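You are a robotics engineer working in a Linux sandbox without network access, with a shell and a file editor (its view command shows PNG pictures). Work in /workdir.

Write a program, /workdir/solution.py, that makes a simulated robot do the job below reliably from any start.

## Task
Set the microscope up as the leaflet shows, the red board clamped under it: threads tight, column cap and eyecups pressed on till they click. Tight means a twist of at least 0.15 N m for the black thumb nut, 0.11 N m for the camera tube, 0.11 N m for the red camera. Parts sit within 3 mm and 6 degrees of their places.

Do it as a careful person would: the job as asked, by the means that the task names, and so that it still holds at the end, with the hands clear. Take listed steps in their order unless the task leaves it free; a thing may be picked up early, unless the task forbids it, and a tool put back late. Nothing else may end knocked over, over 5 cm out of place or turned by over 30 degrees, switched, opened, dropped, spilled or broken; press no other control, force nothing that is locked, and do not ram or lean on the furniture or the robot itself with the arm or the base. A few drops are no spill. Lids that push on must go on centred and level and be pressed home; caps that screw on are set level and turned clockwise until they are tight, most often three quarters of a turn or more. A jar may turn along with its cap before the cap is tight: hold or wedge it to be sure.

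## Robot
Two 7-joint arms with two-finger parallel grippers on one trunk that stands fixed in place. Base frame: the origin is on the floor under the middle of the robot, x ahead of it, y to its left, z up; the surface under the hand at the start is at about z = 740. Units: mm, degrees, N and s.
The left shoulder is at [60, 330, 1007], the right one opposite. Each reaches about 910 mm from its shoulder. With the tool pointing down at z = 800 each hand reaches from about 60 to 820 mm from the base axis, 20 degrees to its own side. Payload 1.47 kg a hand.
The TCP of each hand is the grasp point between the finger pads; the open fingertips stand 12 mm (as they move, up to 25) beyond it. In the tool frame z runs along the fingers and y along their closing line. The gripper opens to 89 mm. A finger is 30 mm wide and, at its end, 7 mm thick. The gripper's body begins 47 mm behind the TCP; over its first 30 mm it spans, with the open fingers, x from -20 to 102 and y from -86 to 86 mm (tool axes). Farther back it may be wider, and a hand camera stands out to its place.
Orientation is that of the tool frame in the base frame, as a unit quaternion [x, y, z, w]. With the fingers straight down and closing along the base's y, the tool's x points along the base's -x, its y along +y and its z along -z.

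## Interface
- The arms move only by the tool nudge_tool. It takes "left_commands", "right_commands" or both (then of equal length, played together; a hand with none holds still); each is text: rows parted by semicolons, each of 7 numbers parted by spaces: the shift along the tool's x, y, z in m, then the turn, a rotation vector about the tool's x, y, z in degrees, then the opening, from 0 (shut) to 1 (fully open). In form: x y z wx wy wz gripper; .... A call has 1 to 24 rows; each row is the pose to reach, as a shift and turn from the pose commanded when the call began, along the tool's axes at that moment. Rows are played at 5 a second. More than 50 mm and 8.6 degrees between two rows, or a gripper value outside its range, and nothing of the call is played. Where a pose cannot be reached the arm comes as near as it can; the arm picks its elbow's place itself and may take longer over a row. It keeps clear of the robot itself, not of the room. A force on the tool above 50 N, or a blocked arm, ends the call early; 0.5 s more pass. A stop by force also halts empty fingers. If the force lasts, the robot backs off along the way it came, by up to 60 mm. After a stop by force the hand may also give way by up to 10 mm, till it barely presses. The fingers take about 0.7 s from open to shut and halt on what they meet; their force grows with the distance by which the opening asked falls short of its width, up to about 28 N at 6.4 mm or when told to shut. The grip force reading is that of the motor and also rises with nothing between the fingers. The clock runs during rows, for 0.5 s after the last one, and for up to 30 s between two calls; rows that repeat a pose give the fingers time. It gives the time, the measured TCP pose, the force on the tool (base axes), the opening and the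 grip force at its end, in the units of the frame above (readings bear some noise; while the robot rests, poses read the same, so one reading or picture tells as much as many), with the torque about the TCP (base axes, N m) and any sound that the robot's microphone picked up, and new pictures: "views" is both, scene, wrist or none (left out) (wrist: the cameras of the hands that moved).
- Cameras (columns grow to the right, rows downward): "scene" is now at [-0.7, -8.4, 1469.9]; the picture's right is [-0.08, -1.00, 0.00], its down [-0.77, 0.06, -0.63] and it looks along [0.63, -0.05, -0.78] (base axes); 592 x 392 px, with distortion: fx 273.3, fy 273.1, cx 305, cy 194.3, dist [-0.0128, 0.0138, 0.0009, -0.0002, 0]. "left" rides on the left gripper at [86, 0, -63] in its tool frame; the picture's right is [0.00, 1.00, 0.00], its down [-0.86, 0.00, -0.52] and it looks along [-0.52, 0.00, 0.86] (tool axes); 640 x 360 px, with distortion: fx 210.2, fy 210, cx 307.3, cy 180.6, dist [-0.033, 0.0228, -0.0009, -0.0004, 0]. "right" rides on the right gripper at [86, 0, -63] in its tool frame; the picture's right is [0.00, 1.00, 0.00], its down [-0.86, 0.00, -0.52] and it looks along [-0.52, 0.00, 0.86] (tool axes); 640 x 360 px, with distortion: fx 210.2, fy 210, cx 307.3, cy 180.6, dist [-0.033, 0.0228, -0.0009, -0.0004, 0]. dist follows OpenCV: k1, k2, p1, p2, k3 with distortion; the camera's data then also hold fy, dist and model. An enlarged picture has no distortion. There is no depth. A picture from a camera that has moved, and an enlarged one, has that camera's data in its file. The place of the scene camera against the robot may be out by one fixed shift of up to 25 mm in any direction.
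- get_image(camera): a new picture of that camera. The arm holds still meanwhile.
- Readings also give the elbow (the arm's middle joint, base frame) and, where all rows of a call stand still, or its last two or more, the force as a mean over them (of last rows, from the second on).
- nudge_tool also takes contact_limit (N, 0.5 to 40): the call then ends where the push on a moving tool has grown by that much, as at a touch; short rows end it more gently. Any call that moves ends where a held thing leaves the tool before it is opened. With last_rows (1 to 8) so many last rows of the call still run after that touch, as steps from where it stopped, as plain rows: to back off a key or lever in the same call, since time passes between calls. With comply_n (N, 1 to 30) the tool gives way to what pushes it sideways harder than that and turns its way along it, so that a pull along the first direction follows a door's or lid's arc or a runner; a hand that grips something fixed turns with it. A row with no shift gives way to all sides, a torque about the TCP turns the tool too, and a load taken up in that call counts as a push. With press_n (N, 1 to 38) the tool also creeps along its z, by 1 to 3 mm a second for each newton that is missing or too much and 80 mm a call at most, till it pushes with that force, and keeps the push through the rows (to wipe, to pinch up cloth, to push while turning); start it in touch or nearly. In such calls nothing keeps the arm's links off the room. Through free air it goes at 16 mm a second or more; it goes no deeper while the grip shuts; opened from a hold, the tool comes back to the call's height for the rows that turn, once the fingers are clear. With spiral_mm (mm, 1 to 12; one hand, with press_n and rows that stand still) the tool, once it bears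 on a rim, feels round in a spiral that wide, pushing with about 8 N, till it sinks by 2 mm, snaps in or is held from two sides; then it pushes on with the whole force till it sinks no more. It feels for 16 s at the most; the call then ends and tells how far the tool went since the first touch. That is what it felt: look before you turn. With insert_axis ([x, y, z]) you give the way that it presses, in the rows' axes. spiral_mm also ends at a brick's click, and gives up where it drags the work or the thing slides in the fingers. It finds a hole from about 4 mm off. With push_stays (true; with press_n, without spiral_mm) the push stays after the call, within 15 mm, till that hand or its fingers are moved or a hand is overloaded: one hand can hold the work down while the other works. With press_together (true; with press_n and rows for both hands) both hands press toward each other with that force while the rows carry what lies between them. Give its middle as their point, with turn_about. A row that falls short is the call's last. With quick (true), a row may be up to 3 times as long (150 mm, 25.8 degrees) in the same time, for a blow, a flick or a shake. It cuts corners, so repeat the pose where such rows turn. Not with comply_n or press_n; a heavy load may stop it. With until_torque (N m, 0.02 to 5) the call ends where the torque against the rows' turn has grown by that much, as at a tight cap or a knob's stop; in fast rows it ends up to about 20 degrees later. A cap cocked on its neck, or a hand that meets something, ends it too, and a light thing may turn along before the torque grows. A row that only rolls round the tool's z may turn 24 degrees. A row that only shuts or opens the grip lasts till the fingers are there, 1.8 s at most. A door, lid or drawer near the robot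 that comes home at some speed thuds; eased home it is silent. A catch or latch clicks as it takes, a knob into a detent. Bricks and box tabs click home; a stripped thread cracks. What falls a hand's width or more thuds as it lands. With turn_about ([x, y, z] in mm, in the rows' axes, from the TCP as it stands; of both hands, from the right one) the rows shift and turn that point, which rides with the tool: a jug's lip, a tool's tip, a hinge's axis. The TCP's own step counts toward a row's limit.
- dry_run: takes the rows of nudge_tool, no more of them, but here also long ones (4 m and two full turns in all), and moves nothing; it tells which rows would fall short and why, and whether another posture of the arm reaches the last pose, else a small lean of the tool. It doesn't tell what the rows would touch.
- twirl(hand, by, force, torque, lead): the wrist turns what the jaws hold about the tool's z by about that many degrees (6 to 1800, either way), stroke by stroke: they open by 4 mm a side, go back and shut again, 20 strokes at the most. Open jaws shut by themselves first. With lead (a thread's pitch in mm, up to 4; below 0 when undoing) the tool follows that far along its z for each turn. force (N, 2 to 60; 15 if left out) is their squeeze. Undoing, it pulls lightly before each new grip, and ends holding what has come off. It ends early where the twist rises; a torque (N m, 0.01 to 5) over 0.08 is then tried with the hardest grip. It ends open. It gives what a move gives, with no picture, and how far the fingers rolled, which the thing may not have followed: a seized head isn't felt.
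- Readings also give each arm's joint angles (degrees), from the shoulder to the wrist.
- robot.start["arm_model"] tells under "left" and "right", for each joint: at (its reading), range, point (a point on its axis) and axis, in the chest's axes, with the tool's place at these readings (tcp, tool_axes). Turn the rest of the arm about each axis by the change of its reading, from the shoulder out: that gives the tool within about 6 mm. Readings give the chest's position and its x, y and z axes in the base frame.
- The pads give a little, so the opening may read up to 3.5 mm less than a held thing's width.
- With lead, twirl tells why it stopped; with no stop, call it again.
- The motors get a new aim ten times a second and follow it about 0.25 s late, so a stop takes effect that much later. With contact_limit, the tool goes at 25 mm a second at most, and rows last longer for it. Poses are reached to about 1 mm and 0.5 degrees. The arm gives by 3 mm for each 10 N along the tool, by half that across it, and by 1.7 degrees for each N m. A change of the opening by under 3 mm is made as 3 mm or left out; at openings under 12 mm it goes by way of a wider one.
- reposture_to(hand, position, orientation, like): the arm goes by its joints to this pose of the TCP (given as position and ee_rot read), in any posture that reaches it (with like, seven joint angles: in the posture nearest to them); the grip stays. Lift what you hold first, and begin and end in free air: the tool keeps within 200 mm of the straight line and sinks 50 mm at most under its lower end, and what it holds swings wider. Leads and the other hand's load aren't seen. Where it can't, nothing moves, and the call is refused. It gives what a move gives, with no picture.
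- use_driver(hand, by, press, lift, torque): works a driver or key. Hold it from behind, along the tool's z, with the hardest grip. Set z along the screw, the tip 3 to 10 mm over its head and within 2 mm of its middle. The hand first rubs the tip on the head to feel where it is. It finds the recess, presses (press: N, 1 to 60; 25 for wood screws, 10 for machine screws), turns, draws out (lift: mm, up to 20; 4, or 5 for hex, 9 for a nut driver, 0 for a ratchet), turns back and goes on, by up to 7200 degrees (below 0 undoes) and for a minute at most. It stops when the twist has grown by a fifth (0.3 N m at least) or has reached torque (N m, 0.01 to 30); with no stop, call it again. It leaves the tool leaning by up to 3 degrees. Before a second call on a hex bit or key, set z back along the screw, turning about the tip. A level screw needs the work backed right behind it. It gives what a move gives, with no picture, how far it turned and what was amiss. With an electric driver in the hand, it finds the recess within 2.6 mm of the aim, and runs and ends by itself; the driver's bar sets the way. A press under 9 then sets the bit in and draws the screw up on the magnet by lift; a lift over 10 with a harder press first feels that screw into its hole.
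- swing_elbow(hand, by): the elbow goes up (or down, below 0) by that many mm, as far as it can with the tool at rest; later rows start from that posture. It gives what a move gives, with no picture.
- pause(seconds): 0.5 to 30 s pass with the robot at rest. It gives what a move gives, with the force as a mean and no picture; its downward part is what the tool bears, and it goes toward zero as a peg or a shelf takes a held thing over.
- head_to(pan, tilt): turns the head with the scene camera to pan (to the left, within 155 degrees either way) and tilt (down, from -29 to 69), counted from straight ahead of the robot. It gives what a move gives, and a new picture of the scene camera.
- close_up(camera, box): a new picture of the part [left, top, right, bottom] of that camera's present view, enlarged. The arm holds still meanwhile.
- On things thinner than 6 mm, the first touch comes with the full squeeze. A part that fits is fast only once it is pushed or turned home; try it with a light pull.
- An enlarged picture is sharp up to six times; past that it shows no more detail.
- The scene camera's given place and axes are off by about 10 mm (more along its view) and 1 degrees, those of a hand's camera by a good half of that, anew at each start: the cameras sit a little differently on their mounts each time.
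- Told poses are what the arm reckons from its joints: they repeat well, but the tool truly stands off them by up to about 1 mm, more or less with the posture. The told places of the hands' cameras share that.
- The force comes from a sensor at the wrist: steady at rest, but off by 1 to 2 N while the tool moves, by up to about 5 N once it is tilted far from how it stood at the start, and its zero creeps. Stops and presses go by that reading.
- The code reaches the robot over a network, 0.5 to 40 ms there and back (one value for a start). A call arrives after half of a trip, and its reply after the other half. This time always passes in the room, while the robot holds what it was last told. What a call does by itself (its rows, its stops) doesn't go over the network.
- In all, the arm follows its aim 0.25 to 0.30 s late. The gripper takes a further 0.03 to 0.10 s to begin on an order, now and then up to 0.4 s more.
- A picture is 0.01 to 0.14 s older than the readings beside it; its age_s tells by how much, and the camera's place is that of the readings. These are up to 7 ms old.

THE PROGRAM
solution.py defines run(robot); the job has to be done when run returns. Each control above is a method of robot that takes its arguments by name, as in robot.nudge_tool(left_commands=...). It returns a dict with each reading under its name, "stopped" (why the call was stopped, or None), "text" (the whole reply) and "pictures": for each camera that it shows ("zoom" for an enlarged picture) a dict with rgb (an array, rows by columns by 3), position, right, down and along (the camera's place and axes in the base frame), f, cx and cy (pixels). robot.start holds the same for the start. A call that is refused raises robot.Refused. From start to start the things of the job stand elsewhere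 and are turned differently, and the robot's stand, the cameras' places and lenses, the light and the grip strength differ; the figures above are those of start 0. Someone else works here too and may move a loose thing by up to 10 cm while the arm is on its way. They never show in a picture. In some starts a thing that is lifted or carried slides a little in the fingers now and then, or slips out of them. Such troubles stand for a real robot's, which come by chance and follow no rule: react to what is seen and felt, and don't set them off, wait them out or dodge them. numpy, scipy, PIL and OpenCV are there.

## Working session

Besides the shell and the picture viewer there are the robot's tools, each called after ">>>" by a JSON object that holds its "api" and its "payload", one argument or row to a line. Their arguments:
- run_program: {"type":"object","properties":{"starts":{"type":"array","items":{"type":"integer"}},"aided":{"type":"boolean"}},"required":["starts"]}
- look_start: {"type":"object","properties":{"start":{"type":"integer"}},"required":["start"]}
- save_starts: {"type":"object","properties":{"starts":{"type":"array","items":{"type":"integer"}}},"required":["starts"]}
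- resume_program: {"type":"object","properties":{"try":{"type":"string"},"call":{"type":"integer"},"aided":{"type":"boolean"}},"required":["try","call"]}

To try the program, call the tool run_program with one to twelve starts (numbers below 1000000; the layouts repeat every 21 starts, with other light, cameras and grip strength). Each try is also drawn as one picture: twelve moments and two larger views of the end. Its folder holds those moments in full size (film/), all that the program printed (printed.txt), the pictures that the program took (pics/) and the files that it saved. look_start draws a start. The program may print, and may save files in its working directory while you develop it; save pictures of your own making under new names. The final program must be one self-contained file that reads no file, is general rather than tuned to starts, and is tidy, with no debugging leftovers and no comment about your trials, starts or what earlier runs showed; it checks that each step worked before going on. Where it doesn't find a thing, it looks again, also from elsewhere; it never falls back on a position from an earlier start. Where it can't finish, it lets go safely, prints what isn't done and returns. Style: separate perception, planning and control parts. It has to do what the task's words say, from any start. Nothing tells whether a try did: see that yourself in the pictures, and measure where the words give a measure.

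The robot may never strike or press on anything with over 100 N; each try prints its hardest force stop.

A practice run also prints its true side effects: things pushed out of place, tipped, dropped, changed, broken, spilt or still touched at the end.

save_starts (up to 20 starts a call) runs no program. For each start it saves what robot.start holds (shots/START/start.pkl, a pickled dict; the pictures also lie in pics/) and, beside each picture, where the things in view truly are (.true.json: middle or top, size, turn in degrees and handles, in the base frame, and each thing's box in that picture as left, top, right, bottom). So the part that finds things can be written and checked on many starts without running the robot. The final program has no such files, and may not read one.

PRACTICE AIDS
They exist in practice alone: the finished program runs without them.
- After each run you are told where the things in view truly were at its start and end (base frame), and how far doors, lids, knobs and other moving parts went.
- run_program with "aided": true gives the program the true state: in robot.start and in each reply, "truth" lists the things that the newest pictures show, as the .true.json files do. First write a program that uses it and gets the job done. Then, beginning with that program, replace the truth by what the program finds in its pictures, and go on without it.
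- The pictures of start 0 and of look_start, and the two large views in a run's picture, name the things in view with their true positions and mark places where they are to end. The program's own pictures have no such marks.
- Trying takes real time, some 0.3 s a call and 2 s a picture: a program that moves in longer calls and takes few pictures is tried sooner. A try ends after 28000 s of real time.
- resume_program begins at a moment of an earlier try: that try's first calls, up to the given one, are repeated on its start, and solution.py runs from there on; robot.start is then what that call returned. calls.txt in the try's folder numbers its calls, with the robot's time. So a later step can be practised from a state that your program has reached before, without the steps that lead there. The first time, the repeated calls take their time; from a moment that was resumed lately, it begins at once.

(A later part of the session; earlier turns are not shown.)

>>> {"api": "run_program", "payload": {
  "starts": [10,11,12,13,14,15,16,17,18,19]
}}

```text
start 10: the program ran to its end; ended at 39 s after 41 calls; force stops 0; side effects: none; picture: runs/008_start10/film.png
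truly, at the start (base frame, mm): blue board holder middle [655.0, -285.0, 757.0], turned -86.0 degrees; red logic board middle [570.0, -239.0, 755.0], turned -96.0 degrees; toe clamp middle [563.0, -319.0, 757.0], turned -96.0 degrees; toe clamp middle [556.0, -386.0, 757.0], turned -96.0 degrees; height sleeve middle [762.0, 152.0, 795.0], turned 176.0 degrees; focus arm middle [747.0, 349.0, 777.0], turned -102.0 degrees; zoom body middle [699.0, 232.0, 794.0], turned -5.0 degrees; binocular head middle [451.0, 44.0, 785.0], turned -91.0 degrees; eyepiece middle [702.0, 445.0, 764.0], turned 175.0 degrees; spot lamp middle [731.0, -211.0, 787.0], turned 59.0 degrees; spot lamp middle [817.0, -143.0, 787.0], turned 122.0 degrees; black thumb nut middle [504.0, -540.0, 746.0], turned 101.0 degrees; black thumb nut middle [657.0, -451.0, 746.0], turned -7.0 degrees; column cap middle [472.0, -188.0, 752.0], turned -147.0 degrees; rubber eyecup middle [687.0, -534.0, 747.0], turned -16.0 degrees; rubber eyecup middle [447.0, -451.0, 753.0], turned 173.0 degrees
truly, at the end (base frame, mm): blue board holder middle [655.0, -285.0, 757.0], turned -86.0 degrees; red logic board middle [570.0, -239.0, 755.0], turned -96.0 degrees; toe clamp middle [563.0, -319.0, 757.0], turned -96.0 degrees; toe clamp middle [556.0, -386.0, 757.0], turned -96.0 degrees; height sleeve middle [762.0, 152.0, 795.0], turned 176.0 degrees; focus arm middle [747.0, 349.0, 777.0], turned -102.0 degrees; zoom body middle [699.0, 232.0, 794.0], turned -5.0 degrees; binocular head middle [451.0, 44.0, 785.0], turned -91.0 degrees; eyepiece middle [702.0, 445.0, 764.0], turned 175.0 degrees; eyepiece middle [895.0, 171.0, 764.0], turned -164.0 degrees; spot lamp middle [731.0, -211.0, 787.0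], turned 59.0 degrees; spot lamp middle [817.0, -143.0, 787.0], turned 122.0 degrees; black thumb nut middle [504.0, -540.0, 746.0], turned 101.0 degrees; black thumb nut middle [657.0, -451.0, 746.0], turned -7.0 degrees; column cap middle [472.0, -188.0, 752.0], turned -147.0 degrees; rubber eyecup middle [687.0, -534.0, 747.0], turned -16.0 degrees
780 0 688 left hand would fall short: row 11, 12, 13, 14, 15, 16, 17, 18, 19, 20, 21, 22, 23, 24 (row 11: joint 1, 7 at its end (1 is at the shoulder); short by 4.0 mm and 0.0 degrees; no clear posture reaches the last pose from here; it does with the tool turned by [0.
1060 0 600 left hand would fall short: row 15, 16, 17, 18, 19, 20, 21, 22, 23, 24 (row 15: joint 1, 7 at its end (1 is at the shoulder); short by 4.0 mm and 0.0 degrees; no clear posture reaches the last pose from here; it does with the tool turned by [21.0, -21.0, 0.0] 
800 45 804 left hand would fall short: row 19, 20, 21, 22, 23, 24 (row 19: the arm is stretched; short by 6.0 mm and 0.0 degrees; no clear posture reaches the last pose from here)

start 11: the program ran to its end; ended at 39 s after 35 calls; force stops 0; side effects: none; picture: runs/008_start11/film.png
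truly, at the start (base frame, mm): blue board holder middle [763.0, -206.0, 757.0], turned -103.0 degrees; red logic board middle [552.0, -145.0, 755.0], turned -90.0 degrees; toe clamp middle [552.0, -225.0, 757.0], turned -90.0 degrees; toe clamp middle [552.0, -292.0, 757.0], turned -90.0 degrees; height sleeve middle [890.0, 215.0, 795.0], turned 94.0 degrees; focus arm middle [782.0, 400.0, 775.0], turned -135.0 degrees; zoom body middle [496.0, 443.0, 794.0], turned 165.0 degrees; binocular head middle [524.0, 320.0, 791.0], turned 171.0 degrees; eyepiece middle [503.0, 181.0, 764.0], turned -21.0 degrees; eyepiece middle [461.0, 102.0, 764.0], turned -6.0 degrees; spot lamp middle [603.0, -433.0, 787.0], turned 157.0 degrees; spot lamp middle [838.0, 34.0, 787.0], turned -178.0 degrees; black thumb nut middle [433.0, -237.0, 746.0], turned -130.0 degrees; black thumb nut middle [437.0, -21.0, 746.0], turned -96.0 degrees; column cap middle [482.0, -167.0, 754.0], turned -2.0 degrees; rubber eyecup middle [645.0, -256.0, 747.0], turned 18.0 degrees
truly, at the end (base frame, mm): blue board holder middle [763.0, -206.0, 757.0], turned -103.0 degrees; red logic board middle [552.0, -145.0, 755.0], turned -90.0 degrees; toe clamp middle [552.0, -225.0, 757.0], turned -90.0 degrees; toe clamp middle [552.0, -292.0, 757.0], turned -90.0 degrees; height sleeve middle [890.0, 215.0, 795.0], turned 94.0 degrees; focus arm middle [782.0, 400.0, 775.0], turned -135.0 degrees; zoom body middle [496.0, 443.0, 794.0], turned 165.0 degrees; binocular head middle [524.0, 320.0, 791.0], turned 171.0 degrees; eyepiece middle [503.0, 181.0, 764.0], turned -21.0 degrees; eyepiece middle [461.0, 102.0, 764.0], turned -6.0 degrees; spot lamp middle [603.0, -433.0, 787.0], turned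 157.0 degrees; spot lamp middle [838.0, 34.0, 787.0], turned -178.0 degrees; black thumb nut middle [433.0, -237.0, 746.0], turned -130.0 degrees; black thumb nut middle [437.0, -21.0, 746.0], turned -96.0 degrees; column cap middle [482.0, -167.0, 754.0], turned -2.0 degrees; rubber eyecup middle [645.0, -256.0, 747.0], turned 18.0 degrees

start 12: the program ran to its end; ended at 37 s after 35 calls; force stops 0; side effects: none; picture: runs/008_start12/film.png
truly, at the start (base frame, mm): blue board holder middle [662.0, -189.0, 757.0], turned -76.0 degrees; red logic board middle [555.0, -181.0, 755.0], turned -87.0 degrees; toe clamp middle [559.0, -261.0, 757.0], turned -87.0 degrees; toe clamp middle [562.0, -328.0, 757.0], turned -87.0 degrees; height sleeve middle [846.0, 168.0, 795.0], turned -171.0 degrees; focus arm middle [713.0, 530.0, 779.0], turned -152.0 degrees; zoom body middle [829.0, 62.0, 794.0], turned 169.0 degrees; binocular head middle [685.0, 306.0, 785.0], turned -19.0 degrees; eyepiece middle [513.0, 427.0, 764.0], turned 126.0 degrees; eyepiece middle [486.0, 73.0, 764.0], turned -67.0 degrees; spot lamp middle [795.0, -173.0, 787.0], turned 119.0 degrees; spot lamp middle [662.0, -468.0, 787.0], turned -159.0 degrees; black thumb nut middle [744.0, -217.0, 746.0], turned -90.0 degrees; black thumb nut middle [456.0, 137.0, 746.0], turned -18.0 degrees; column cap middle [489.0, -428.0, 753.0], turned -66.0 degrees; rubber eyecup middle [450.0, -43.0, 747.0], turned 91.0 degrees
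truly, at the end (base frame, mm): blue board holder middle [662.0, -189.0, 757.0], turned -76.0 degrees; red logic board middle [555.0, -181.0, 755.0], turned -87.0 degrees; toe clamp middle [559.0, -261.0, 757.0], turned -87.0 degrees; toe clamp middle [562.0, -328.0, 757.0], turned -87.0 degrees; height sleeve middle [846.0, 168.0, 795.0], turned -171.0 degrees; focus arm middle [713.0, 530.0, 779.0], turned -152.0 degrees; zoom body middle [829.0, 62.0, 794.0], turned 169.0 degrees; binocular head middle [685.0, 306.0, 785.0], turned -19.0 degrees; eyepiece middle [513.0, 427.0, 764.0], turned 126.0 degrees; eyepiece middle [486.0, 73.0, 764.0], turned -67.0 degrees; spot lamp middle [795.0, -173.0, 787.0], turned 119.0 degrees; spot lamp middle [662.0, -468.0, 787.0], turned -159.0 degrees; black thumb nut middle [744.0, -217.0, 746.0], turned -90.0 degrees; black thumb nut middle [456.0, 137.0, 746.0], turned -18.0 degrees; column cap middle [489.0, -428.0, 753.0], turned -66.0 degrees; rubber eyecup middle [450.0, -43.0, 747.0], turned 91.0 degrees

start 13: the program ran to its end; ended at 35 s after 35 calls; force stops 0; side effects: none; picture: runs/008_start13/film.png
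truly, at the start (base frame, mm): blue board holder middle [641.0, -151.0, 757.0], turned -89.0 degrees; red logic board middle [544.0, -178.0, 755.0], turned -93.0 degrees; toe clamp middle [541.0, -258.0, 757.0], turned -93.0 degrees; toe clamp middle [538.0, -324.0, 757.0], turned -93.0 degrees; height sleeve middle [894.0, 216.0, 795.0], turned -171.0 degrees; focus arm middle [701.0, 485.0, 780.0], turned -76.0 degrees; zoom body middle [666.0, 340.0, 794.0], turned 174.0 degrees; binocular head middle [462.0, 84.0, 785.0], turned 100.0 degrees; eyepiece middle [494.0, 481.0, 764.0], turned 106.0 degrees; eyepiece middle [437.0, 485.0, 764.0], turned -10.0 degrees; spot lamp middle [738.0, -179.0, 787.0], turned 118.0 degrees; spot lamp middle [659.0, -393.0, 787.0], turned 158.0 degrees; black thumb nut middle [427.0, -324.0, 750.0], turned -27.0 degrees; black thumb nut middle [811.0, -44.0, 746.0], turned -78.0 degrees; column cap middle [507.0, -429.0, 752.0], turned 72.0 degrees; rubber eyecup middle [774.0, -266.0, 747.0], turned 87.0 degrees
truly, at the end (base frame, mm): blue board holder middle [641.0, -151.0, 757.0], turned -89.0 degrees; red logic board middle [544.0, -178.0, 755.0], turned -93.0 degrees; toe clamp middle [541.0, -258.0, 757.0], turned -93.0 degrees; toe clamp middle [538.0, -324.0, 757.0], turned -93.0 degrees; height sleeve middle [894.0, 216.0, 795.0], turned -171.0 degrees; focus arm middle [701.0, 485.0, 780.0], turned -76.0 degrees; zoom body middle [666.0, 340.0, 794.0], turned 174.0 degrees; binocular head middle [462.0, 84.0, 785.0], turned 100.0 degrees; eyepiece middle [494.0, 481.0, 764.0], turned 106.0 degrees; eyepiece middle [437.0, 485.0, 764.0], turned -10.0 degrees; spot lamp middle [738.0, -179.0, 787.0], turned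 118.0 degrees; spot lamp middle [659.0, -393.0, 787.0], turned 158.0 degrees; black thumb nut middle [427.0, -324.0, 750.0], turned -27.0 degrees; black thumb nut middle [811.0, -44.0, 746.0], turned -78.0 degrees; column cap middle [507.0, -429.0, 752.0], turned 72.0 degrees; rubber eyecup middle [774.0, -266.0, 747.0], turned 87.0 degrees

start 14: the program ran to its end; ended at 34 s after 35 calls; force stops 0; side effects: none; picture: runs/008_start14/film.png
truly, at the start (base frame, mm): blue board holder middle [652.0, -165.0, 757.0], turned -90.0 degrees; red logic board middle [568.0, -163.0, 755.0], turned -94.0 degrees; toe clamp middle [563.0, -243.0, 757.0], turned -94.0 degrees; toe clamp middle [558.0, -310.0, 757.0], turned -94.0 degrees; height sleeve middle [836.0, 111.0, 795.0], turned -14.0 degrees; focus arm middle [710.0, 370.0, 770.0], turned 129.0 degrees; zoom body middle [857.0, 256.0, 794.0], turned 126.0 degrees; binocular head middle [446.0, 109.0, 785.0], turned -9.0 degrees; eyepiece middle [469.0, 454.0, 764.0], turned 46.0 degrees; eyepiece middle [641.0, 253.0, 764.0], turned -152.0 degrees; spot lamp middle [806.0, -91.0, 787.0], turned -124.0 degrees; spot lamp middle [734.0, -229.0, 787.0], turned 94.0 degrees; black thumb nut middle [492.0, -28.0, 746.0], turned -95.0 degrees; black thumb nut middle [784.0, -278.0, 746.0], turned 13.0 degrees; column cap middle [745.0, -131.0, 748.0], turned -27.0 degrees; rubber eyecup middle [461.0, -278.0, 753.0], turned 52.0 degrees
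truly, at the end (base frame, mm): blue board holder middle [652.0, -165.0, 757.0], turned -90.0 degrees; red logic board middle [568.0, -163.0, 755.0], turned -94.0 degrees; toe clamp middle [563.0, -243.0, 757.0], turned -94.0 degrees; toe clamp middle [558.0, -310.0, 757.0], turned -94.0 degrees; height sleeve middle [836.0, 111.0, 795.0], turned -14.0 degrees; focus arm middle [710.0, 370.0, 770.0], turned 129.0 degrees; zoom body middle [857.0, 256.0, 794.0], turned 126.0 degrees; binocular head middle [446.0, 109.0, 785.0], turned -9.0 degrees; eyepiece middle [469.0, 454.0, 764.0], turned 46.0 degrees; eyepiece middle [641.0, 253.0, 764.0], turned -152.0 degrees; spot lamp middle [806.0, -91.0, 787.0], turned -124.0 degrees; spot lamp middle [734.0, -229.0, 787.0], turned 94.0 degrees; black thumb nut middle [492.0, -28.0, 746.0], turned -95.0 degrees; black thumb nut middle [784.0, -278.0, 746.0], turned 13.0 degrees; column cap middle [745.0, -131.0, 748.0], turned -27.0 degrees; rubber eyecup middle [461.0, -278.0, 753.0], turned 52.0 degrees

start 15: the program ran to its end; ended at 32 s after 35 calls; force stops 0; side effects: none; picture: runs/008_start15/film.png
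truly, at the start (base frame, mm): blue board holder middle [667.0, -243.0, 757.0], turned -84.0 degrees; red logic board middle [535.0, -244.0, 755.0], turned -80.0 degrees; toe clamp middle [548.0, -323.0, 757.0], turned -80.0 degrees; toe clamp middle [560.0, -389.0, 757.0], turned -80.0 degrees; height sleeve middle [884.0, 8.0, 795.0], turned 139.0 degrees; focus arm middle [721.0, 386.0, 776.0], turned 40.0 degrees; zoom body middle [743.0, 166.0, 794.0], turned -174.0 degrees; binocular head middle [449.0, 240.0, 785.0], turned 153.0 degrees; eyepiece middle [855.0, 242.0, 764.0], turned -45.0 degrees; eyepiece middle [498.0, 422.0, 764.0], turned -118.0 degrees; spot lamp middle [771.0, -340.0, 787.0], turned 173.0 degrees; spot lamp middle [779.0, -259.0, 787.0], turned -51.0 degrees; black thumb nut middle [474.0, 69.0, 746.0], turned -68.0 degrees; black thumb nut middle [511.0, -559.0, 746.0], turned -20.0 degrees; column cap middle [721.0, -437.0, 748.0], turned -63.0 degrees; rubber eyecup middle [436.0, -54.0, 747.0], turned 107.0 degrees
truly, at the end (base frame, mm): blue board holder middle [667.0, -243.0, 757.0], turned -84.0 degrees; red logic board middle [535.0, -244.0, 755.0], turned -80.0 degrees; toe clamp middle [548.0, -323.0, 757.0], turned -80.0 degrees; toe clamp middle [560.0, -389.0, 757.0], turned -80.0 degrees; height sleeve middle [884.0, 8.0, 795.0], turned 139.0 degrees; focus arm middle [721.0, 386.0, 776.0], turned 40.0 degrees; zoom body middle [743.0, 166.0, 794.0], turned -174.0 degrees; binocular head middle [449.0, 240.0, 785.0], turned 153.0 degrees; eyepiece middle [855.0, 242.0, 764.0], turned -45.0 degrees; eyepiece middle [498.0, 422.0, 764.0], turned -118.0 degrees; spot lamp middle [771.0, -340.0, 787.0], turned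 173.0 degrees; spot lamp middle [779.0, -259.0, 787.0], turned -51.0 degrees; black thumb nut middle [474.0, 69.0, 746.0], turned -68.0 degrees; black thumb nut middle [511.0, -559.0, 746.0], turned -20.0 degrees; column cap middle [721.0, -437.0, 748.0], turned -63.0 degrees; rubber eyecup middle [436.0, -54.0, 747.0], turned 107.0 degrees

start 16: the program ran to its end; ended at 38 s after 35 calls; force stops 0; side effects: none; picture: runs/008_start16/film.png
truly, at the start (base frame, mm): blue board holder middle [788.0, -361.0, 757.0], turned -168.0 degrees; red logic board middle [552.0, -345.0, 755.0], turned -90.0 degrees; toe clamp middle [552.0, -425.0, 757.0], turned -90.0 degrees; toe clamp middle [552.0, -492.0, 757.0], turned -90.0 degrees; height sleeve middle [478.0, -119.0, 795.0], turned -14.0 degrees; focus arm middle [829.0, 211.0, 774.0], turned -94.0 degrees; zoom body middle [701.0, 38.0, 794.0], turned -113.0 degrees; binocular head middle [475.0, 56.0, 791.0], turned 171.0 degrees; eyepiece middle [548.0, 321.0, 764.0], turned -42.0 degrees; eyepiece middle [495.0, 197.0, 764.0], turned -145.0 degrees; spot lamp middle [804.0, -442.0, 787.0], turned 163.0 degrees; spot lamp middle [662.0, -570.0, 787.0], turned -53.0 degrees; black thumb nut middle [439.0, -346.0, 747.0], turned 135.0 degrees; black thumb nut middle [439.0, -624.0, 746.0], turned 179.0 degrees; column cap middle [436.0, -454.0, 752.0], turned -84.0 degrees; rubber eyecup middle [792.0, -267.0, 747.0], turned 7.0 degrees
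truly, at the end (base frame, mm): blue board holder middle [788.0, -361.0, 757.0], turned -168.0 degrees; red logic board middle [552.0, -345.0, 755.0], turned -90.0 degrees; toe clamp middle [552.0, -425.0, 757.0], turned -90.0 degrees; toe clamp middle [552.0, -492.0, 757.0], turned -90.0 degrees; height sleeve middle [478.0, -119.0, 795.0], turned -14.0 degrees; focus arm middle [829.0, 211.0, 774.0], turned -94.0 degrees; zoom body middle [701.0, 38.0, 794.0], turned -113.0 degrees; binocular head middle [475.0, 56.0, 791.0], turned 171.0 degrees; eyepiece middle [548.0, 321.0, 764.0], turned -42.0 degrees; eyepiece middle [495.0, 197.0, 764.0], turned -145.0 degrees; spot lamp middle [804.0, -442.0, 787.0], turned 163.0 degrees; spot lamp middle [662.0, -570.0, 787.0], turned -53.0 degrees; black thumb nut middle [439.0, -346.0, 747.0], turned 135.0 degrees; black thumb nut middle [439.0, -624.0, 746.0], turned 179.0 degrees; column cap middle [436.0, -454.0, 752.0], turned -84.0 degrees; rubber eyecup middle [792.0, -267.0, 747.0], turned 7.0 degrees

start 17: the program ran to its end; ended at 33 s after 35 calls; force stops 0; side effects: none; picture: runs/008_start17/film.png
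truly, at the start (base frame, mm): blue board holder middle [683.0, -212.0, 757.0], turned -41.0 degrees; red logic board middle [552.0, -145.0, 755.0], turned -90.0 degrees; toe clamp middle [552.0, -225.0, 757.0], turned -90.0 degrees; toe clamp middle [552.0, -292.0, 757.0], turned -90.0 degrees; height sleeve middle [839.0, 275.0, 795.0], turned -102.0 degrees; focus arm middle [762.0, 496.0, 770.0], turned 133.0 degrees; zoom body middle [668.0, 247.0, 794.0], turned -108.0 degrees; binocular head middle [452.0, 407.0, 785.0], turned 6.0 degrees; eyepiece middle [775.0, 320.0, 764.0], turned 175.0 degrees; eyepiece middle [596.0, 531.0, 764.0], turned -83.0 degrees; spot lamp middle [792.0, 12.0, 787.0], turned -148.0 degrees; spot lamp middle [799.0, -238.0, 787.0], turned -48.0 degrees; black thumb nut middle [500.0, 75.0, 746.0], turned 95.0 degrees; black thumb nut middle [596.0, -110.0, 747.0], turned -74.0 degrees; column cap middle [794.0, -375.0, 748.0], turned -62.0 degrees; rubber eyecup middle [462.0, -191.0, 753.0], turned 77.0 degrees
truly, at the end (base frame, mm): blue board holder middle [683.0, -212.0, 757.0], turned -41.0 degrees; red logic board middle [552.0, -145.0, 755.0], turned -90.0 degrees; toe clamp middle [552.0, -225.0, 757.0], turned -90.0 degrees; toe clamp middle [552.0, -292.0, 757.0], turned -90.0 degrees; height sleeve middle [839.0, 275.0, 795.0], turned -102.0 degrees; focus arm middle [762.0, 496.0, 770.0], turned 133.0 degrees; zoom body middle [668.0, 247.0, 794.0], turned -108.0 degrees; binocular head middle [452.0, 407.0, 785.0], turned 6.0 degrees; eyepiece middle [775.0, 320.0, 764.0], turned 175.0 degrees; eyepiece middle [596.0, 531.0, 764.0], turned -83.0 degrees; spot lamp middle [792.0, 12.0, 787.0], turned -148.0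 degrees; spot lamp middle [799.0, -238.0, 787.0], turned -48.0 degrees; black thumb nut middle [500.0, 75.0, 746.0], turned 95.0 degrees; black thumb nut middle [596.0, -110.0, 747.0], turned -74.0 degrees; column cap middle [794.0, -375.0, 748.0], turned -62.0 degrees; rubber eyecup middle [462.0, -191.0, 753.0], turned 77.0 degrees

start 18: the program ran to its end; ended at 29 s after 35 calls; force stops 0; side effects: none; picture: runs/008_start18/film.png
truly, at the start (base frame, mm): blue board holder middle [656.0, -198.0, 757.0], turned -87.0 degrees; red logic board middle [551.0, -161.0, 755.0], turned -96.0 degrees; toe clamp middle [542.0, -240.0, 757.0], turned -96.0 degrees; toe clamp middle [535.0, -307.0, 757.0], turned -96.0 degrees; height sleeve middle [919.0, 167.0, 795.0], turned -149.0 degrees; focus arm middle [703.0, 452.0, 780.0], turned -90.0 degrees; zoom body middle [706.0, 337.0, 794.0], turned 15.0 degrees; binocular head middle [547.0, 322.0, 791.0], turned 11.0 degrees; eyepiece middle [487.0, 48.0, 764.0], turned 74.0 degrees; eyepiece middle [482.0, 436.0, 764.0], turned -99.0 degrees; spot lamp middle [808.0, -21.0, 787.0], turned -115.0 degrees; spot lamp middle [819.0, -300.0, 787.0], turned 24.0 degrees; black thumb nut middle [492.0, 123.0, 746.0], turned 79.0 degrees; black thumb nut middle [733.0, -167.0, 746.0], turned -179.0 degrees; column cap middle [474.0, -486.0, 748.0], turned 55.0 degrees; rubber eyecup middle [460.0, -166.0, 753.0], turned -121.0 degrees
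truly, at the end (base frame, mm): blue board holder middle [656.0, -198.0, 757.0], turned -87.0 degrees; red logic board middle [551.0, -161.0, 755.0], turned -96.0 degrees; toe clamp middle [542.0, -240.0, 757.0], turned -96.0 degrees; toe clamp middle [535.0, -307.0, 757.0], turned -96.0 degrees; height sleeve middle [919.0, 167.0, 795.0], turned -149.0 degrees; focus arm middle [703.0, 452.0, 780.0], turned -90.0 degrees; zoom body middle [706.0, 337.0, 794.0], turned 15.0 degrees; binocular head middle [547.0, 322.0, 791.0], turned 11.0 degrees; eyepiece middle [487.0, 48.0, 764.0], turned 74.0 degrees; eyepiece middle [482.0, 436.0, 764.0], turned -99.0 degrees; spot lamp middle [808.0, -21.0, 787.0], turned -115.0 degrees; spot lamp middle [819.0, -300.0, 787.0], turned 24.0 degrees; black thumb nut middle [492.0, 123.0, 746.0], turned 79.0 degrees; black thumb nut middle [733.0, -167.0, 746.0], turned -179.0 degrees; column cap middle [474.0, -486.0, 748.0], turned 55.0 degrees; rubber eyecup middle [460.0, -166.0, 753.0], turned -121.0 degrees

start 19: the program ran to its end; ended at 30 s after 35 calls; force stops 0; side effects: none; picture: runs/008_start19/film.png
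truly, at the start (base frame, mm): blue board holder middle [699.0, -293.0, 757.0], turned -180.0 degrees; red logic board middle [547.0, -284.0, 755.0], turned -91.0 degrees; toe clamp middle [546.0, -364.0, 757.0], turned -91.0 degrees; toe clamp middle [545.0, -431.0, 757.0], turned -91.0 degrees; height sleeve middle [450.0, 287.0, 795.0], turned -61.0 degrees; focus arm middle [798.0, 322.0, 771.0], turned 51.0 degrees; zoom body middle [703.0, 180.0, 794.0], turned -63.0 degrees; binocular head middle [449.0, 49.0, 785.0], turned -88.0 degrees; eyepiece middle [606.0, 454.0, 764.0], turned 10.0 degrees; eyepiece middle [513.0, 366.0, 764.0], turned 147.0 degrees; spot lamp middle [815.0, -140.0, 787.0], turned 36.0 degrees; spot lamp middle [764.0, -367.0, 787.0], turned 140.0 degrees; black thumb nut middle [416.0, -100.0, 746.0], turned 3.0 degrees; black thumb nut middle [589.0, -391.0, 749.0], turned 163.0 degrees; column cap middle [693.0, -423.0, 748.0], turned 67.0 degrees; rubber eyecup middle [488.0, -92.0, 747.0], turned 48.0 degrees
truly, at the end (base frame, mm): blue board holder middle [699.0, -293.0, 757.0], turned -180.0 degrees; red logic board middle [547.0, -284.0, 755.0], turned -91.0 degrees; toe clamp middle [546.0, -364.0, 757.0], turned -91.0 degrees; toe clamp middle [545.0, -431.0, 757.0], turned -91.0 degrees; height sleeve middle [450.0, 287.0, 795.0], turned -61.0 degrees; focus arm middle [798.0, 322.0, 771.0], turned 51.0 degrees; zoom body middle [703.0, 180.0, 794.0], turned -63.0 degrees; binocular head middle [449.0, 49.0, 785.0], turned -88.0 degrees; eyepiece middle [606.0, 454.0, 764.0], turned 10.0 degrees; eyepiece middle [513.0, 366.0, 764.0], turned 147.0 degrees; spot lamp middle [815.0, -140.0, 787.0], turned 36.0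 degrees; spot lamp middle [764.0, -367.0, 787.0], turned 140.0 degrees; black thumb nut middle [416.0, -100.0, 746.0], turned 3.0 degrees; black thumb nut middle [589.0, -391.0, 749.0], turned 163.0 degrees; column cap middle [693.0, -423.0, 748.0], turned 67.0 degrees; rubber eyecup middle [488.0, -92.0, 747.0], turned 48.0 degrees
```

```bash
cd /workdir; ls; ls dev src runs
```

```text
dev
pics
runs
shots
solution.py
src
start0
dev:
J.pkl
M5.pkl
M6.pkl
e1.py
e2.py
e3.py
e4.py
lib.py
m1.py
m2.py
m3.py
m4.py
m5.py
m6.py
mfit.py
mk.sh
mont.py
par.json
pm.py
show.py
xcore.py

runs:
002_start1
003_start1
004_start1
005_start1
006_start8
007_start0
007_start1
007_start2
007_start3
007_start4
007_start5
007_start6
007_start7
007_start8
007_start9
008_start10
008_start11
008_start12
008_start13
008_start14
008_start15
008_start16
008_start17
008_start18
008_start19

src:
10_geometry.py
30_views.py
```

```bash
cd /workdir; cat src/10_geometry.py; cat src/30_views.py
```

```text
from dataclasses import dataclass, field
from functools import cached_property
from itertools import product

import cv2
import numpy as np
from scipy.spatial.transform import Rotation

# =====================================================================================
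# Geometry
# =====================================================================================

X, Y, Z = np.eye(3)


def unit(v):
    v = np.asarray(v, float)
    return v / np.maximum(np.linalg.norm(v, axis=-1, keepdims=True), 1e-9)


def pose(position=(0, 0, 0), rotation=None):
    matrix = np.eye(4)
    matrix[:3, 3] = position
    if rotation is not None:
        matrix[:3, :3] = rotation
    return matrix


def shift(x=0.0, y=0.0, z=0.0):
    return pose((x, y, z))


def turn(axis, degrees):
    return pose(rotation=Rotation.from_rotvec(unit(axis) * degrees, degrees=True).as_matrix())


def inverse(frame):
    return pose(-frame[:3, :3].T @ frame[:3, 3], frame[:3, :3].T)


def carry(frame, points):
    """The points, given in the frame, in the axes that the frame is given in."""
    return np.asarray(points, float) @ frame[:3, :3].T + frame[:3, 3]


def twist_of(frame):
    """Shift (mm) and rotation vector (degrees) of a frame."""
    return np.r_[frame[:3, 3], Rotation.from_matrix(frame[:3, :3]).as_rotvec(degrees=True)]


def frame_of(twist):
    return pose(twist[:3], Rotation.from_rotvec(twist[3:], degrees=True).as_matrix())


def gap(first, second):
    """Distance and angle between two frames."""
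    twist = twist_of(inverse(first) @ second)
    return np.linalg.norm(twist[:3]), np.linalg.norm(twist[3:])


def angle_between(a, b):
    return np.degrees(np.arccos(np.clip(unit(a) @ unit(b), -1, 1)))


def heading(vector):
    return np.degrees(np.arctan2(vector[1], vector[0]))


def moved(frame, offset):
    """The frame shifted along the base's axes."""
    return pose(offset) @ frame


def blend(first, second, share):
    return first @ frame_of(twist_of(inverse(first) @ second) * share)


def aligned(frame, direction):
    """The frame turned the shortest way so that its z points along the direction."""
    axis = np.cross(frame[:3, 2], direction)
    swing = turn(axis, angle_between(frame[:3, 2], direction))
    return pose(frame[:3, 3], swing[:3, :3] @ frame[:3, :3])


@dataclass
class Solid:
    """A prism along its z whose section is a rectangle with round corners."""
    paint: str
    half: tuple
    low: float
    high: float
    corner: float = 0.0
    fillet: float = 0.0
    bore: float = 0.0
    flare: float = 0.0
    frame: np.ndarray = field(default_factory=pose)
    round_bore: bool = False
    crisp: bool = True

    def outline(self, half, corner, spacing):
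        """Points and outward normals all round a section."""
        points, normals = [], []
        for quarter in range(4):
            out, side = turn(Z, 90 * quarter)[:3, :2].T
            reach, width = half[quarter % 2], half[1 - quarter % 2] - corner
            count = int(round(2 * width / spacing))
            for along in (np.arange(count) + 0.5) / max(count, 1) * 2 - 1:
                points.append(out * reach + side * width * along)
                normals.append(out)
            count = int(round(corner * np.pi / 2 / spacing))
            for angle in (np.arange(count) + 0.5) / max(count, 1) * np.pi / 2:
                normals.append(out * np.cos(angle) + side * np.sin(angle))
                points.append(out * (reach - corner) + side * width + corner * normals[-1])
        return np.reshape(points, (-1, 3)), np.reshape(normals, (-1, 3))

    def edges(self, spacing):
        """Rows of point, normals of the two faces that meet there, and radius of the edge."""
        rows = []
        for level, up, grown in ((self.low, -1, 0.0), (self.high, 1, self.flare)):
            half = np.add(self.half, grown)
            for point, out in zip(*self.outline(half, max(self.corner + grown, 0), spacing)):
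                inset = point + Z * level - self.fillet * (out + up * Z)
                rows.append([*inset, *out, *(up * Z), self.fillet])
            if self.bore:
                bore = self.bore + grown
                for point, out in zip(*self.outline((bore, bore), bore * self.round_bore, spacing)):
                    rows.append([*(point + Z * level), *-out, *(up * Z), 0.0])
        count = int(round((self.high - self.low - 2 * self.fillet) / spacing))
        for sx, sy, step in product((1, -1), (1, -1), range(count)):
            share = (step + 0.5) / count
            level = self.low + self.fillet + share * (self.high - self.low - 2 * self.fillet)
            x, y = np.subtract(self.half, self.corner) * (sx, sy)
            rows.append([x, y, level, *(sx * X), *(sy * Y), self.corner + self.flare * share])
        return self.placed(np.reshape(rows, (-1, 10)), 2)

    def skin(self, spacing):
        """Rows of point and outward normal, spread evenly over the surface."""
        rows = []
        count = int(round((self.high - self.low) / spacing))
        for share in (np.arange(count) + 0.5) / max(count, 1):
            level, grown = Z * (self.low + share * (self.high - self.low)), self.flare * share
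            points, out = self.outline(np.add(self.half, grown), max(self.corner + grown, 0), spacing)
            rows.append(np.c_[points + level, out])
            if self.bore:
                bore = self.bore + grown
                points, out = self.outline((bore, bore), bore * self.round_bore, spacing)
                rows.append(np.c_[points + level, -out])
        for level, up, grown in ((self.low, -1, 0.0), (self.high, 1, self.flare)):
            counts = [max(1, int(round(2 * (h + grown) / spacing))) for h in self.half]
            axes = [((np.arange(n) + 0.5) / n * 2 - 1) * (h + grown) for n, h in zip(counts, self.half)]
            rows.append([[x, y, level, 0, 0, up] for x, y in product(*axes)])
        return self.placed(np.vstack(rows), 1)

    def placed(self, rows, directions):
        rows[:, :3] = carry(self.frame, rows[:, :3])
        for k in range(3, 3 + 3 * directions, 3):
            rows[:, k:k + 3] = rows[:, k:k + 3] @ self.frame[:3, :3].T
        return rows


def block(paint, length, width, low, high, x=0.0, y=0.0, frame=None, **more):
    frame = shift(x, y) if frame is None else frame
    return Solid(paint, (length / 2, width / 2), low, high, frame=frame, **more)


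def drum(paint, diameter, low, high, **more):
    return block(paint, diameter, diameter, low, high, corner=diameter / 2, round_bore=True, **more)


class Shape:
    """A union of solids, with its distance field, its edges and its surface."""

    def __init__(self, solids, spacing=3.0):
        self.solids, self.spacing = solids, spacing
        into = np.array([inverse(s.frame @ shift(z=(s.low + s.high) / 2)) for s in solids], np.float32)
        self.axes, self.origins = into[:, :3, :3].transpose(1, 0, 2), into[:, :3, 3].T
        self.sizes = np.array([(*s.half, (s.high - s.low) / 2, s.corner, s.fillet, s.bore, s.flare, s.round_bore)
                               for s in solids], np.float32).T

    def distance(self, points):
        """Signed distance of each point from the surface."""
        points = np.asarray(points, np.float32)
        x, y, z = (points @ self.axes[k].T + self.origins[k] for k in range(3))
        half_x, half_y, half_z, corner, fillet, bore, flare, round_bore = self.sizes
        grown = flare * np.clip(z / (2 * half_z) + 0.5, 0, 1)
        x, y = np.abs(x), np.abs(y)
        wall = self.beyond(x - half_x + corner, y - half_y + corner) - corner - grown
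        outer = self.beyond(wall + fillet, np.abs(z) - half_z + fillet) - fillet
        hole = bore + grown - np.where(round_bore, np.sqrt(x * x + y * y), np.maximum(x, y))
        return np.where(bore > 0, np.maximum(outer, hole), outer).min(axis=-1)

    @staticmethod
    def beyond(a, b):
        return np.sqrt(np.maximum(a, 0) ** 2 + np.maximum(b, 0) ** 2) + np.minimum(np.maximum(a, b), 0)

    @cached_property
    def edges(self):
        return np.vstack([s.edges(self.spacing) for s in self.solids if s.crisp])

    @cached_property
    def edge_paints(self):
        return np.concatenate([np.full(len(s.edges(self.spacing)), s.paint) for s in self.solids if s.crisp])

    @cached_property
    def skin(self):
        """Points, normals and paints of the outer surface."""
        rows = [s.skin(self.spacing) for s in self.solids]
        paints = np.repeat([s.paint for s in self.solids], [len(r) for r in rows])
        points, normals = np.hsplit(np.vstack(rows), 2)
        outer = (self.distance(points + 0.4 * normals) > 0.2) & (self.distance(points) < 1.0)
        return points[outer], normals[outer], paints[outer]

    @cached_property
    def centre(self):
        return (self.skin[0].min(axis=0) + self.skin[0].max(axis=0)) / 2

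    @cached_property
    def radius(self):
        return np.linalg.norm(self.skin[0] - self.centre, axis=1).max() + self.spacing / 2

    def hides(self, points, eye):
        """Which of the points the shape hides from the eye, all in its own frame."""
        rays = unit(eye - points)
        nearest = np.einsum('ij,ij->i', self.centre - points, rays)
        miss = np.linalg.norm(points + rays * nearest[:, None] - self.centre, axis=1)
        end = np.minimum(nearest + self.radius, np.linalg.norm(eye - points, axis=1))
        way = np.maximum(nearest - self.radius, 0.5)
        hidden = np.zeros(len(points), bool)
        going = np.flatnonzero((miss < self.radius) & (way < end))
        while len(going):
            room = self.distance(points[going] + rays[going] * way[going, None])
            hidden[going] = room < 0
            way[going] += np.maximum(room, 0.8 + 0.06 * way[going].clip(max=30))
            going = going[(room >= 0) & (way[going] < end[going])]
        return hidden


@dataclass(eq=False)
class Body:
    """A shape at a place."""
    shape: Shape
    frame: np.ndarray

    @property
    def centre(self):
        return carry(self.frame, self.shape.centre)

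    def distance(self, points):
        return self.shape.distance(carry(inverse(self.frame), points))

    def hides(self, points, eye):
        into = inverse(self.frame)
        return self.shape.hides(carry(into, points), carry(into, eye))


# =====================================================================================
# Perception: pictures, and the fit of a shape's edges to them
# =====================================================================================

class View:
    """An enlarged picture. The camera's mount, shared by its views, corrects the told camera place."""

    def __init__(self, picture, mount, cover=()):
        self.rgb, self.mount, self.cover = picture['rgb'], mount, list(cover)
        self.focal, self.middle = picture['f'], np.array([picture['cx'], picture['cy']])
        axes = np.array([picture['right'], picture['down'], picture['along']], float).T
        self.told = pose(picture['position'], Rotation.from_matrix(axes).as_matrix())
        self.size = np.array(self.rgb.shape[1::-1])

    @property
    def frame(self):
        return self.told @ self.mount

    @property
    def eye(self):
        return self.frame[:3, 3]

    def project(self, points):
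        local = carry(inverse(self.frame), points)
        return self.middle + self.focal * local[..., :2] / np.maximum(local[..., 2:], 1.0)

    def rays(self, pixels):
        local = np.c_[(pixels - self.middle) / self.focal, np.ones(len(pixels))]
        return local @ self.frame[:3, :3].T

    def holds(self, pixels, border=2):
        return np.all((pixels >= border) & (pixels <= self.size - 1 - border), axis=-1)

    def pixel_size(self, point):
        return carry(inverse(self.frame), point)[2] / self.focal

    @cached_property
    def slopes(self):
        tone = cv2.GaussianBlur(np.sqrt(self.rgb.astype(np.float32) + 6), (0, 0), 0.9)
        red, green, blue = cv2.split(tone)
        tone = cv2.merge([(red + green + blue) / 3, 0.8 * (red - blue), 0.8 * (red - green)])
        return [cv2.Sobel(tone, cv2.CV_32F, dx, 1 - dx, scale=1 / 8) for dx in (1, 0)]

    def steps_across(self, pixels, normals, reach):
        """Offset and strength of the colour step at each pixel along each normal, and the rise in brightness."""
        offsets = np.arange(-reach - 1, reach + 2, dtype=np.float32)
        tangents = normals[:, ::-1] * (-1, 1)
        slopes = [0, 0]
        for side, axis in product((-1.5, 0, 1.5), (0, 1)):
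            at = ((pixels + side * tangents)[:, None] + offsets[:, None] * normals[:, None]).astype(np.float32)
            slopes[axis] += cv2.remap(self.slopes[axis], at, None, cv2.INTER_LINEAR) / 3
        rise, along = (slopes[0] * d[:, :1, None] + slopes[1] * d[:, 1:, None] for d in (normals, tangents))
        across, along = np.linalg.norm(rise, axis=2), np.linalg.norm(along, axis=2)
        before, here, after = across[:, :-2], across[:, 1:-1], across[:, 2:]
        strength = np.where((here >= before) & (here > after), here - 1.5 * along[:, 1:-1], 0).clip(min=0)
        exact = offsets[1:-1] + 0.5 * (before - after) / np.minimum(before - 2 * here + after, -1e-6)
        return exact, strength, rise[:, 1:-1, 0]


def visible_edges(body, view, others=()):
    """Indices, places, tangents and outward normals of the edge points in view, and which are contours."""
    rows = body.shape.edges
    point, first, second, radius = rows[:, :3], rows[:, 3:6], rows[:, 6:9], rows[:, 9]
    sight = unit(carry(inverse(body.frame), view.eye) - point)
    facing = np.array([np.sum(first * sight, axis=1), np.sum(second * sight, axis=1)])
    contour = facing[0] * facing[1] < 0
    crease = (facing.min(axis=0) > 0.15) & (radius < 1.6)
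    mix = np.where(contour, np.abs(facing[::-1]), 1.0)
    out = unit(first * mix[0][:, None] + second * mix[1][:, None])
    tangent = np.cross(first, second)
    local = point + radius[:, None] * out
    keep = np.flatnonzero((contour | crease) & (np.abs(np.sum(tangent * sight, axis=1)) < 0.93))
    keep = keep[view.holds(view.project(carry(body.frame, local[keep])), 4)]
    clear = local + 0.5 * out
    keep = keep[body.shape.distance(clear[keep]) > 0.02]
    for other in (body, *others, *view.cover):
        keep = keep[~other.hides(carry(body.frame, clear[keep]), view.eye)]
    return keep, local[keep], tangent[keep], out[keep], contour[keep]


class EdgeMatch:
    """The colour steps of one view that lie near a body's visible edges."""

    FAINT, CLEAR = 0.035, 0.25

    def __init__(self, body, view, reach, others=()):
        self.body, self.view = body, view
        self.index, self.local, tangents, outward, self.contour = visible_edges(body, view, others)
        self.scale = view.pixel_size(body.centre)
        if not len(self.local):
            return
        self.pixels, along, out = (view.project(carry(body.frame, self.local + 0.2 * way))
                                   for way in (0, tangents, outward))
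        self.normals = unit(along - self.pixels)[:, ::-1] * (1, -1)
        self.normals[np.sum(self.normals * (out - self.pixels), axis=1) < 0] *= -1
        offsets, strength, rise = view.steps_across(self.pixels, self.normals, int(np.clip(reach / self.scale, 3, 60)))
        dark = (body.shape.edge_paints[self.index] == 'dark')[:, None]
        strength[dark & np.where(self.contour[:, None], rise < -0.15, np.abs(rise) > 0.6)] = 0
        best = np.argsort(-strength, axis=1)[:, :5]
        self.offsets, strength = (np.take_along_axis(a, best, 1) for a in (offsets, strength))
        self.trust = np.clip((strength - self.FAINT) / (self.CLEAR - self.FAINT), 0, 1) ** 0.5

    def misfit(self, tolerance):
        """Offset (pixels) of the likeliest step from each edge point as it now projects, and its weight."""
        went = np.einsum('ij,ij->i', self.view.project(carry(self.body.frame, self.local)) - self.pixels, self.normals)
        offsets = self.offsets - went[:, None]
        weights = self.trust * np.exp(-0.5 * (offsets / max(tolerance / self.scale, 0.7)) ** 2)
        best = weights.argmax(axis=1)[:, None]
        return np.take_along_axis(offsets, best, 1)[:, 0], np.take_along_axis(weights, best, 1)[:, 0]

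    def leverage(self, frame):
        """Pixels that each edge point moves for a unit twist of the body about the frame."""
        camera = self.view.frame
        points = carry(self.body.frame, self.local)
        seen = carry(inverse(camera), points)
        lean = -np.einsum('ij,ij->i', self.normals, seen[:, :2]) / seen[:, 2]
        pull = np.c_[self.normals, lean] * self.view.focal / seen[:, 2:] @ camera[:3, :3].T @ frame[:3, :3]
        return np.c_[pull, np.radians(np.cross(carry(inverse(frame), points), pull))]
```

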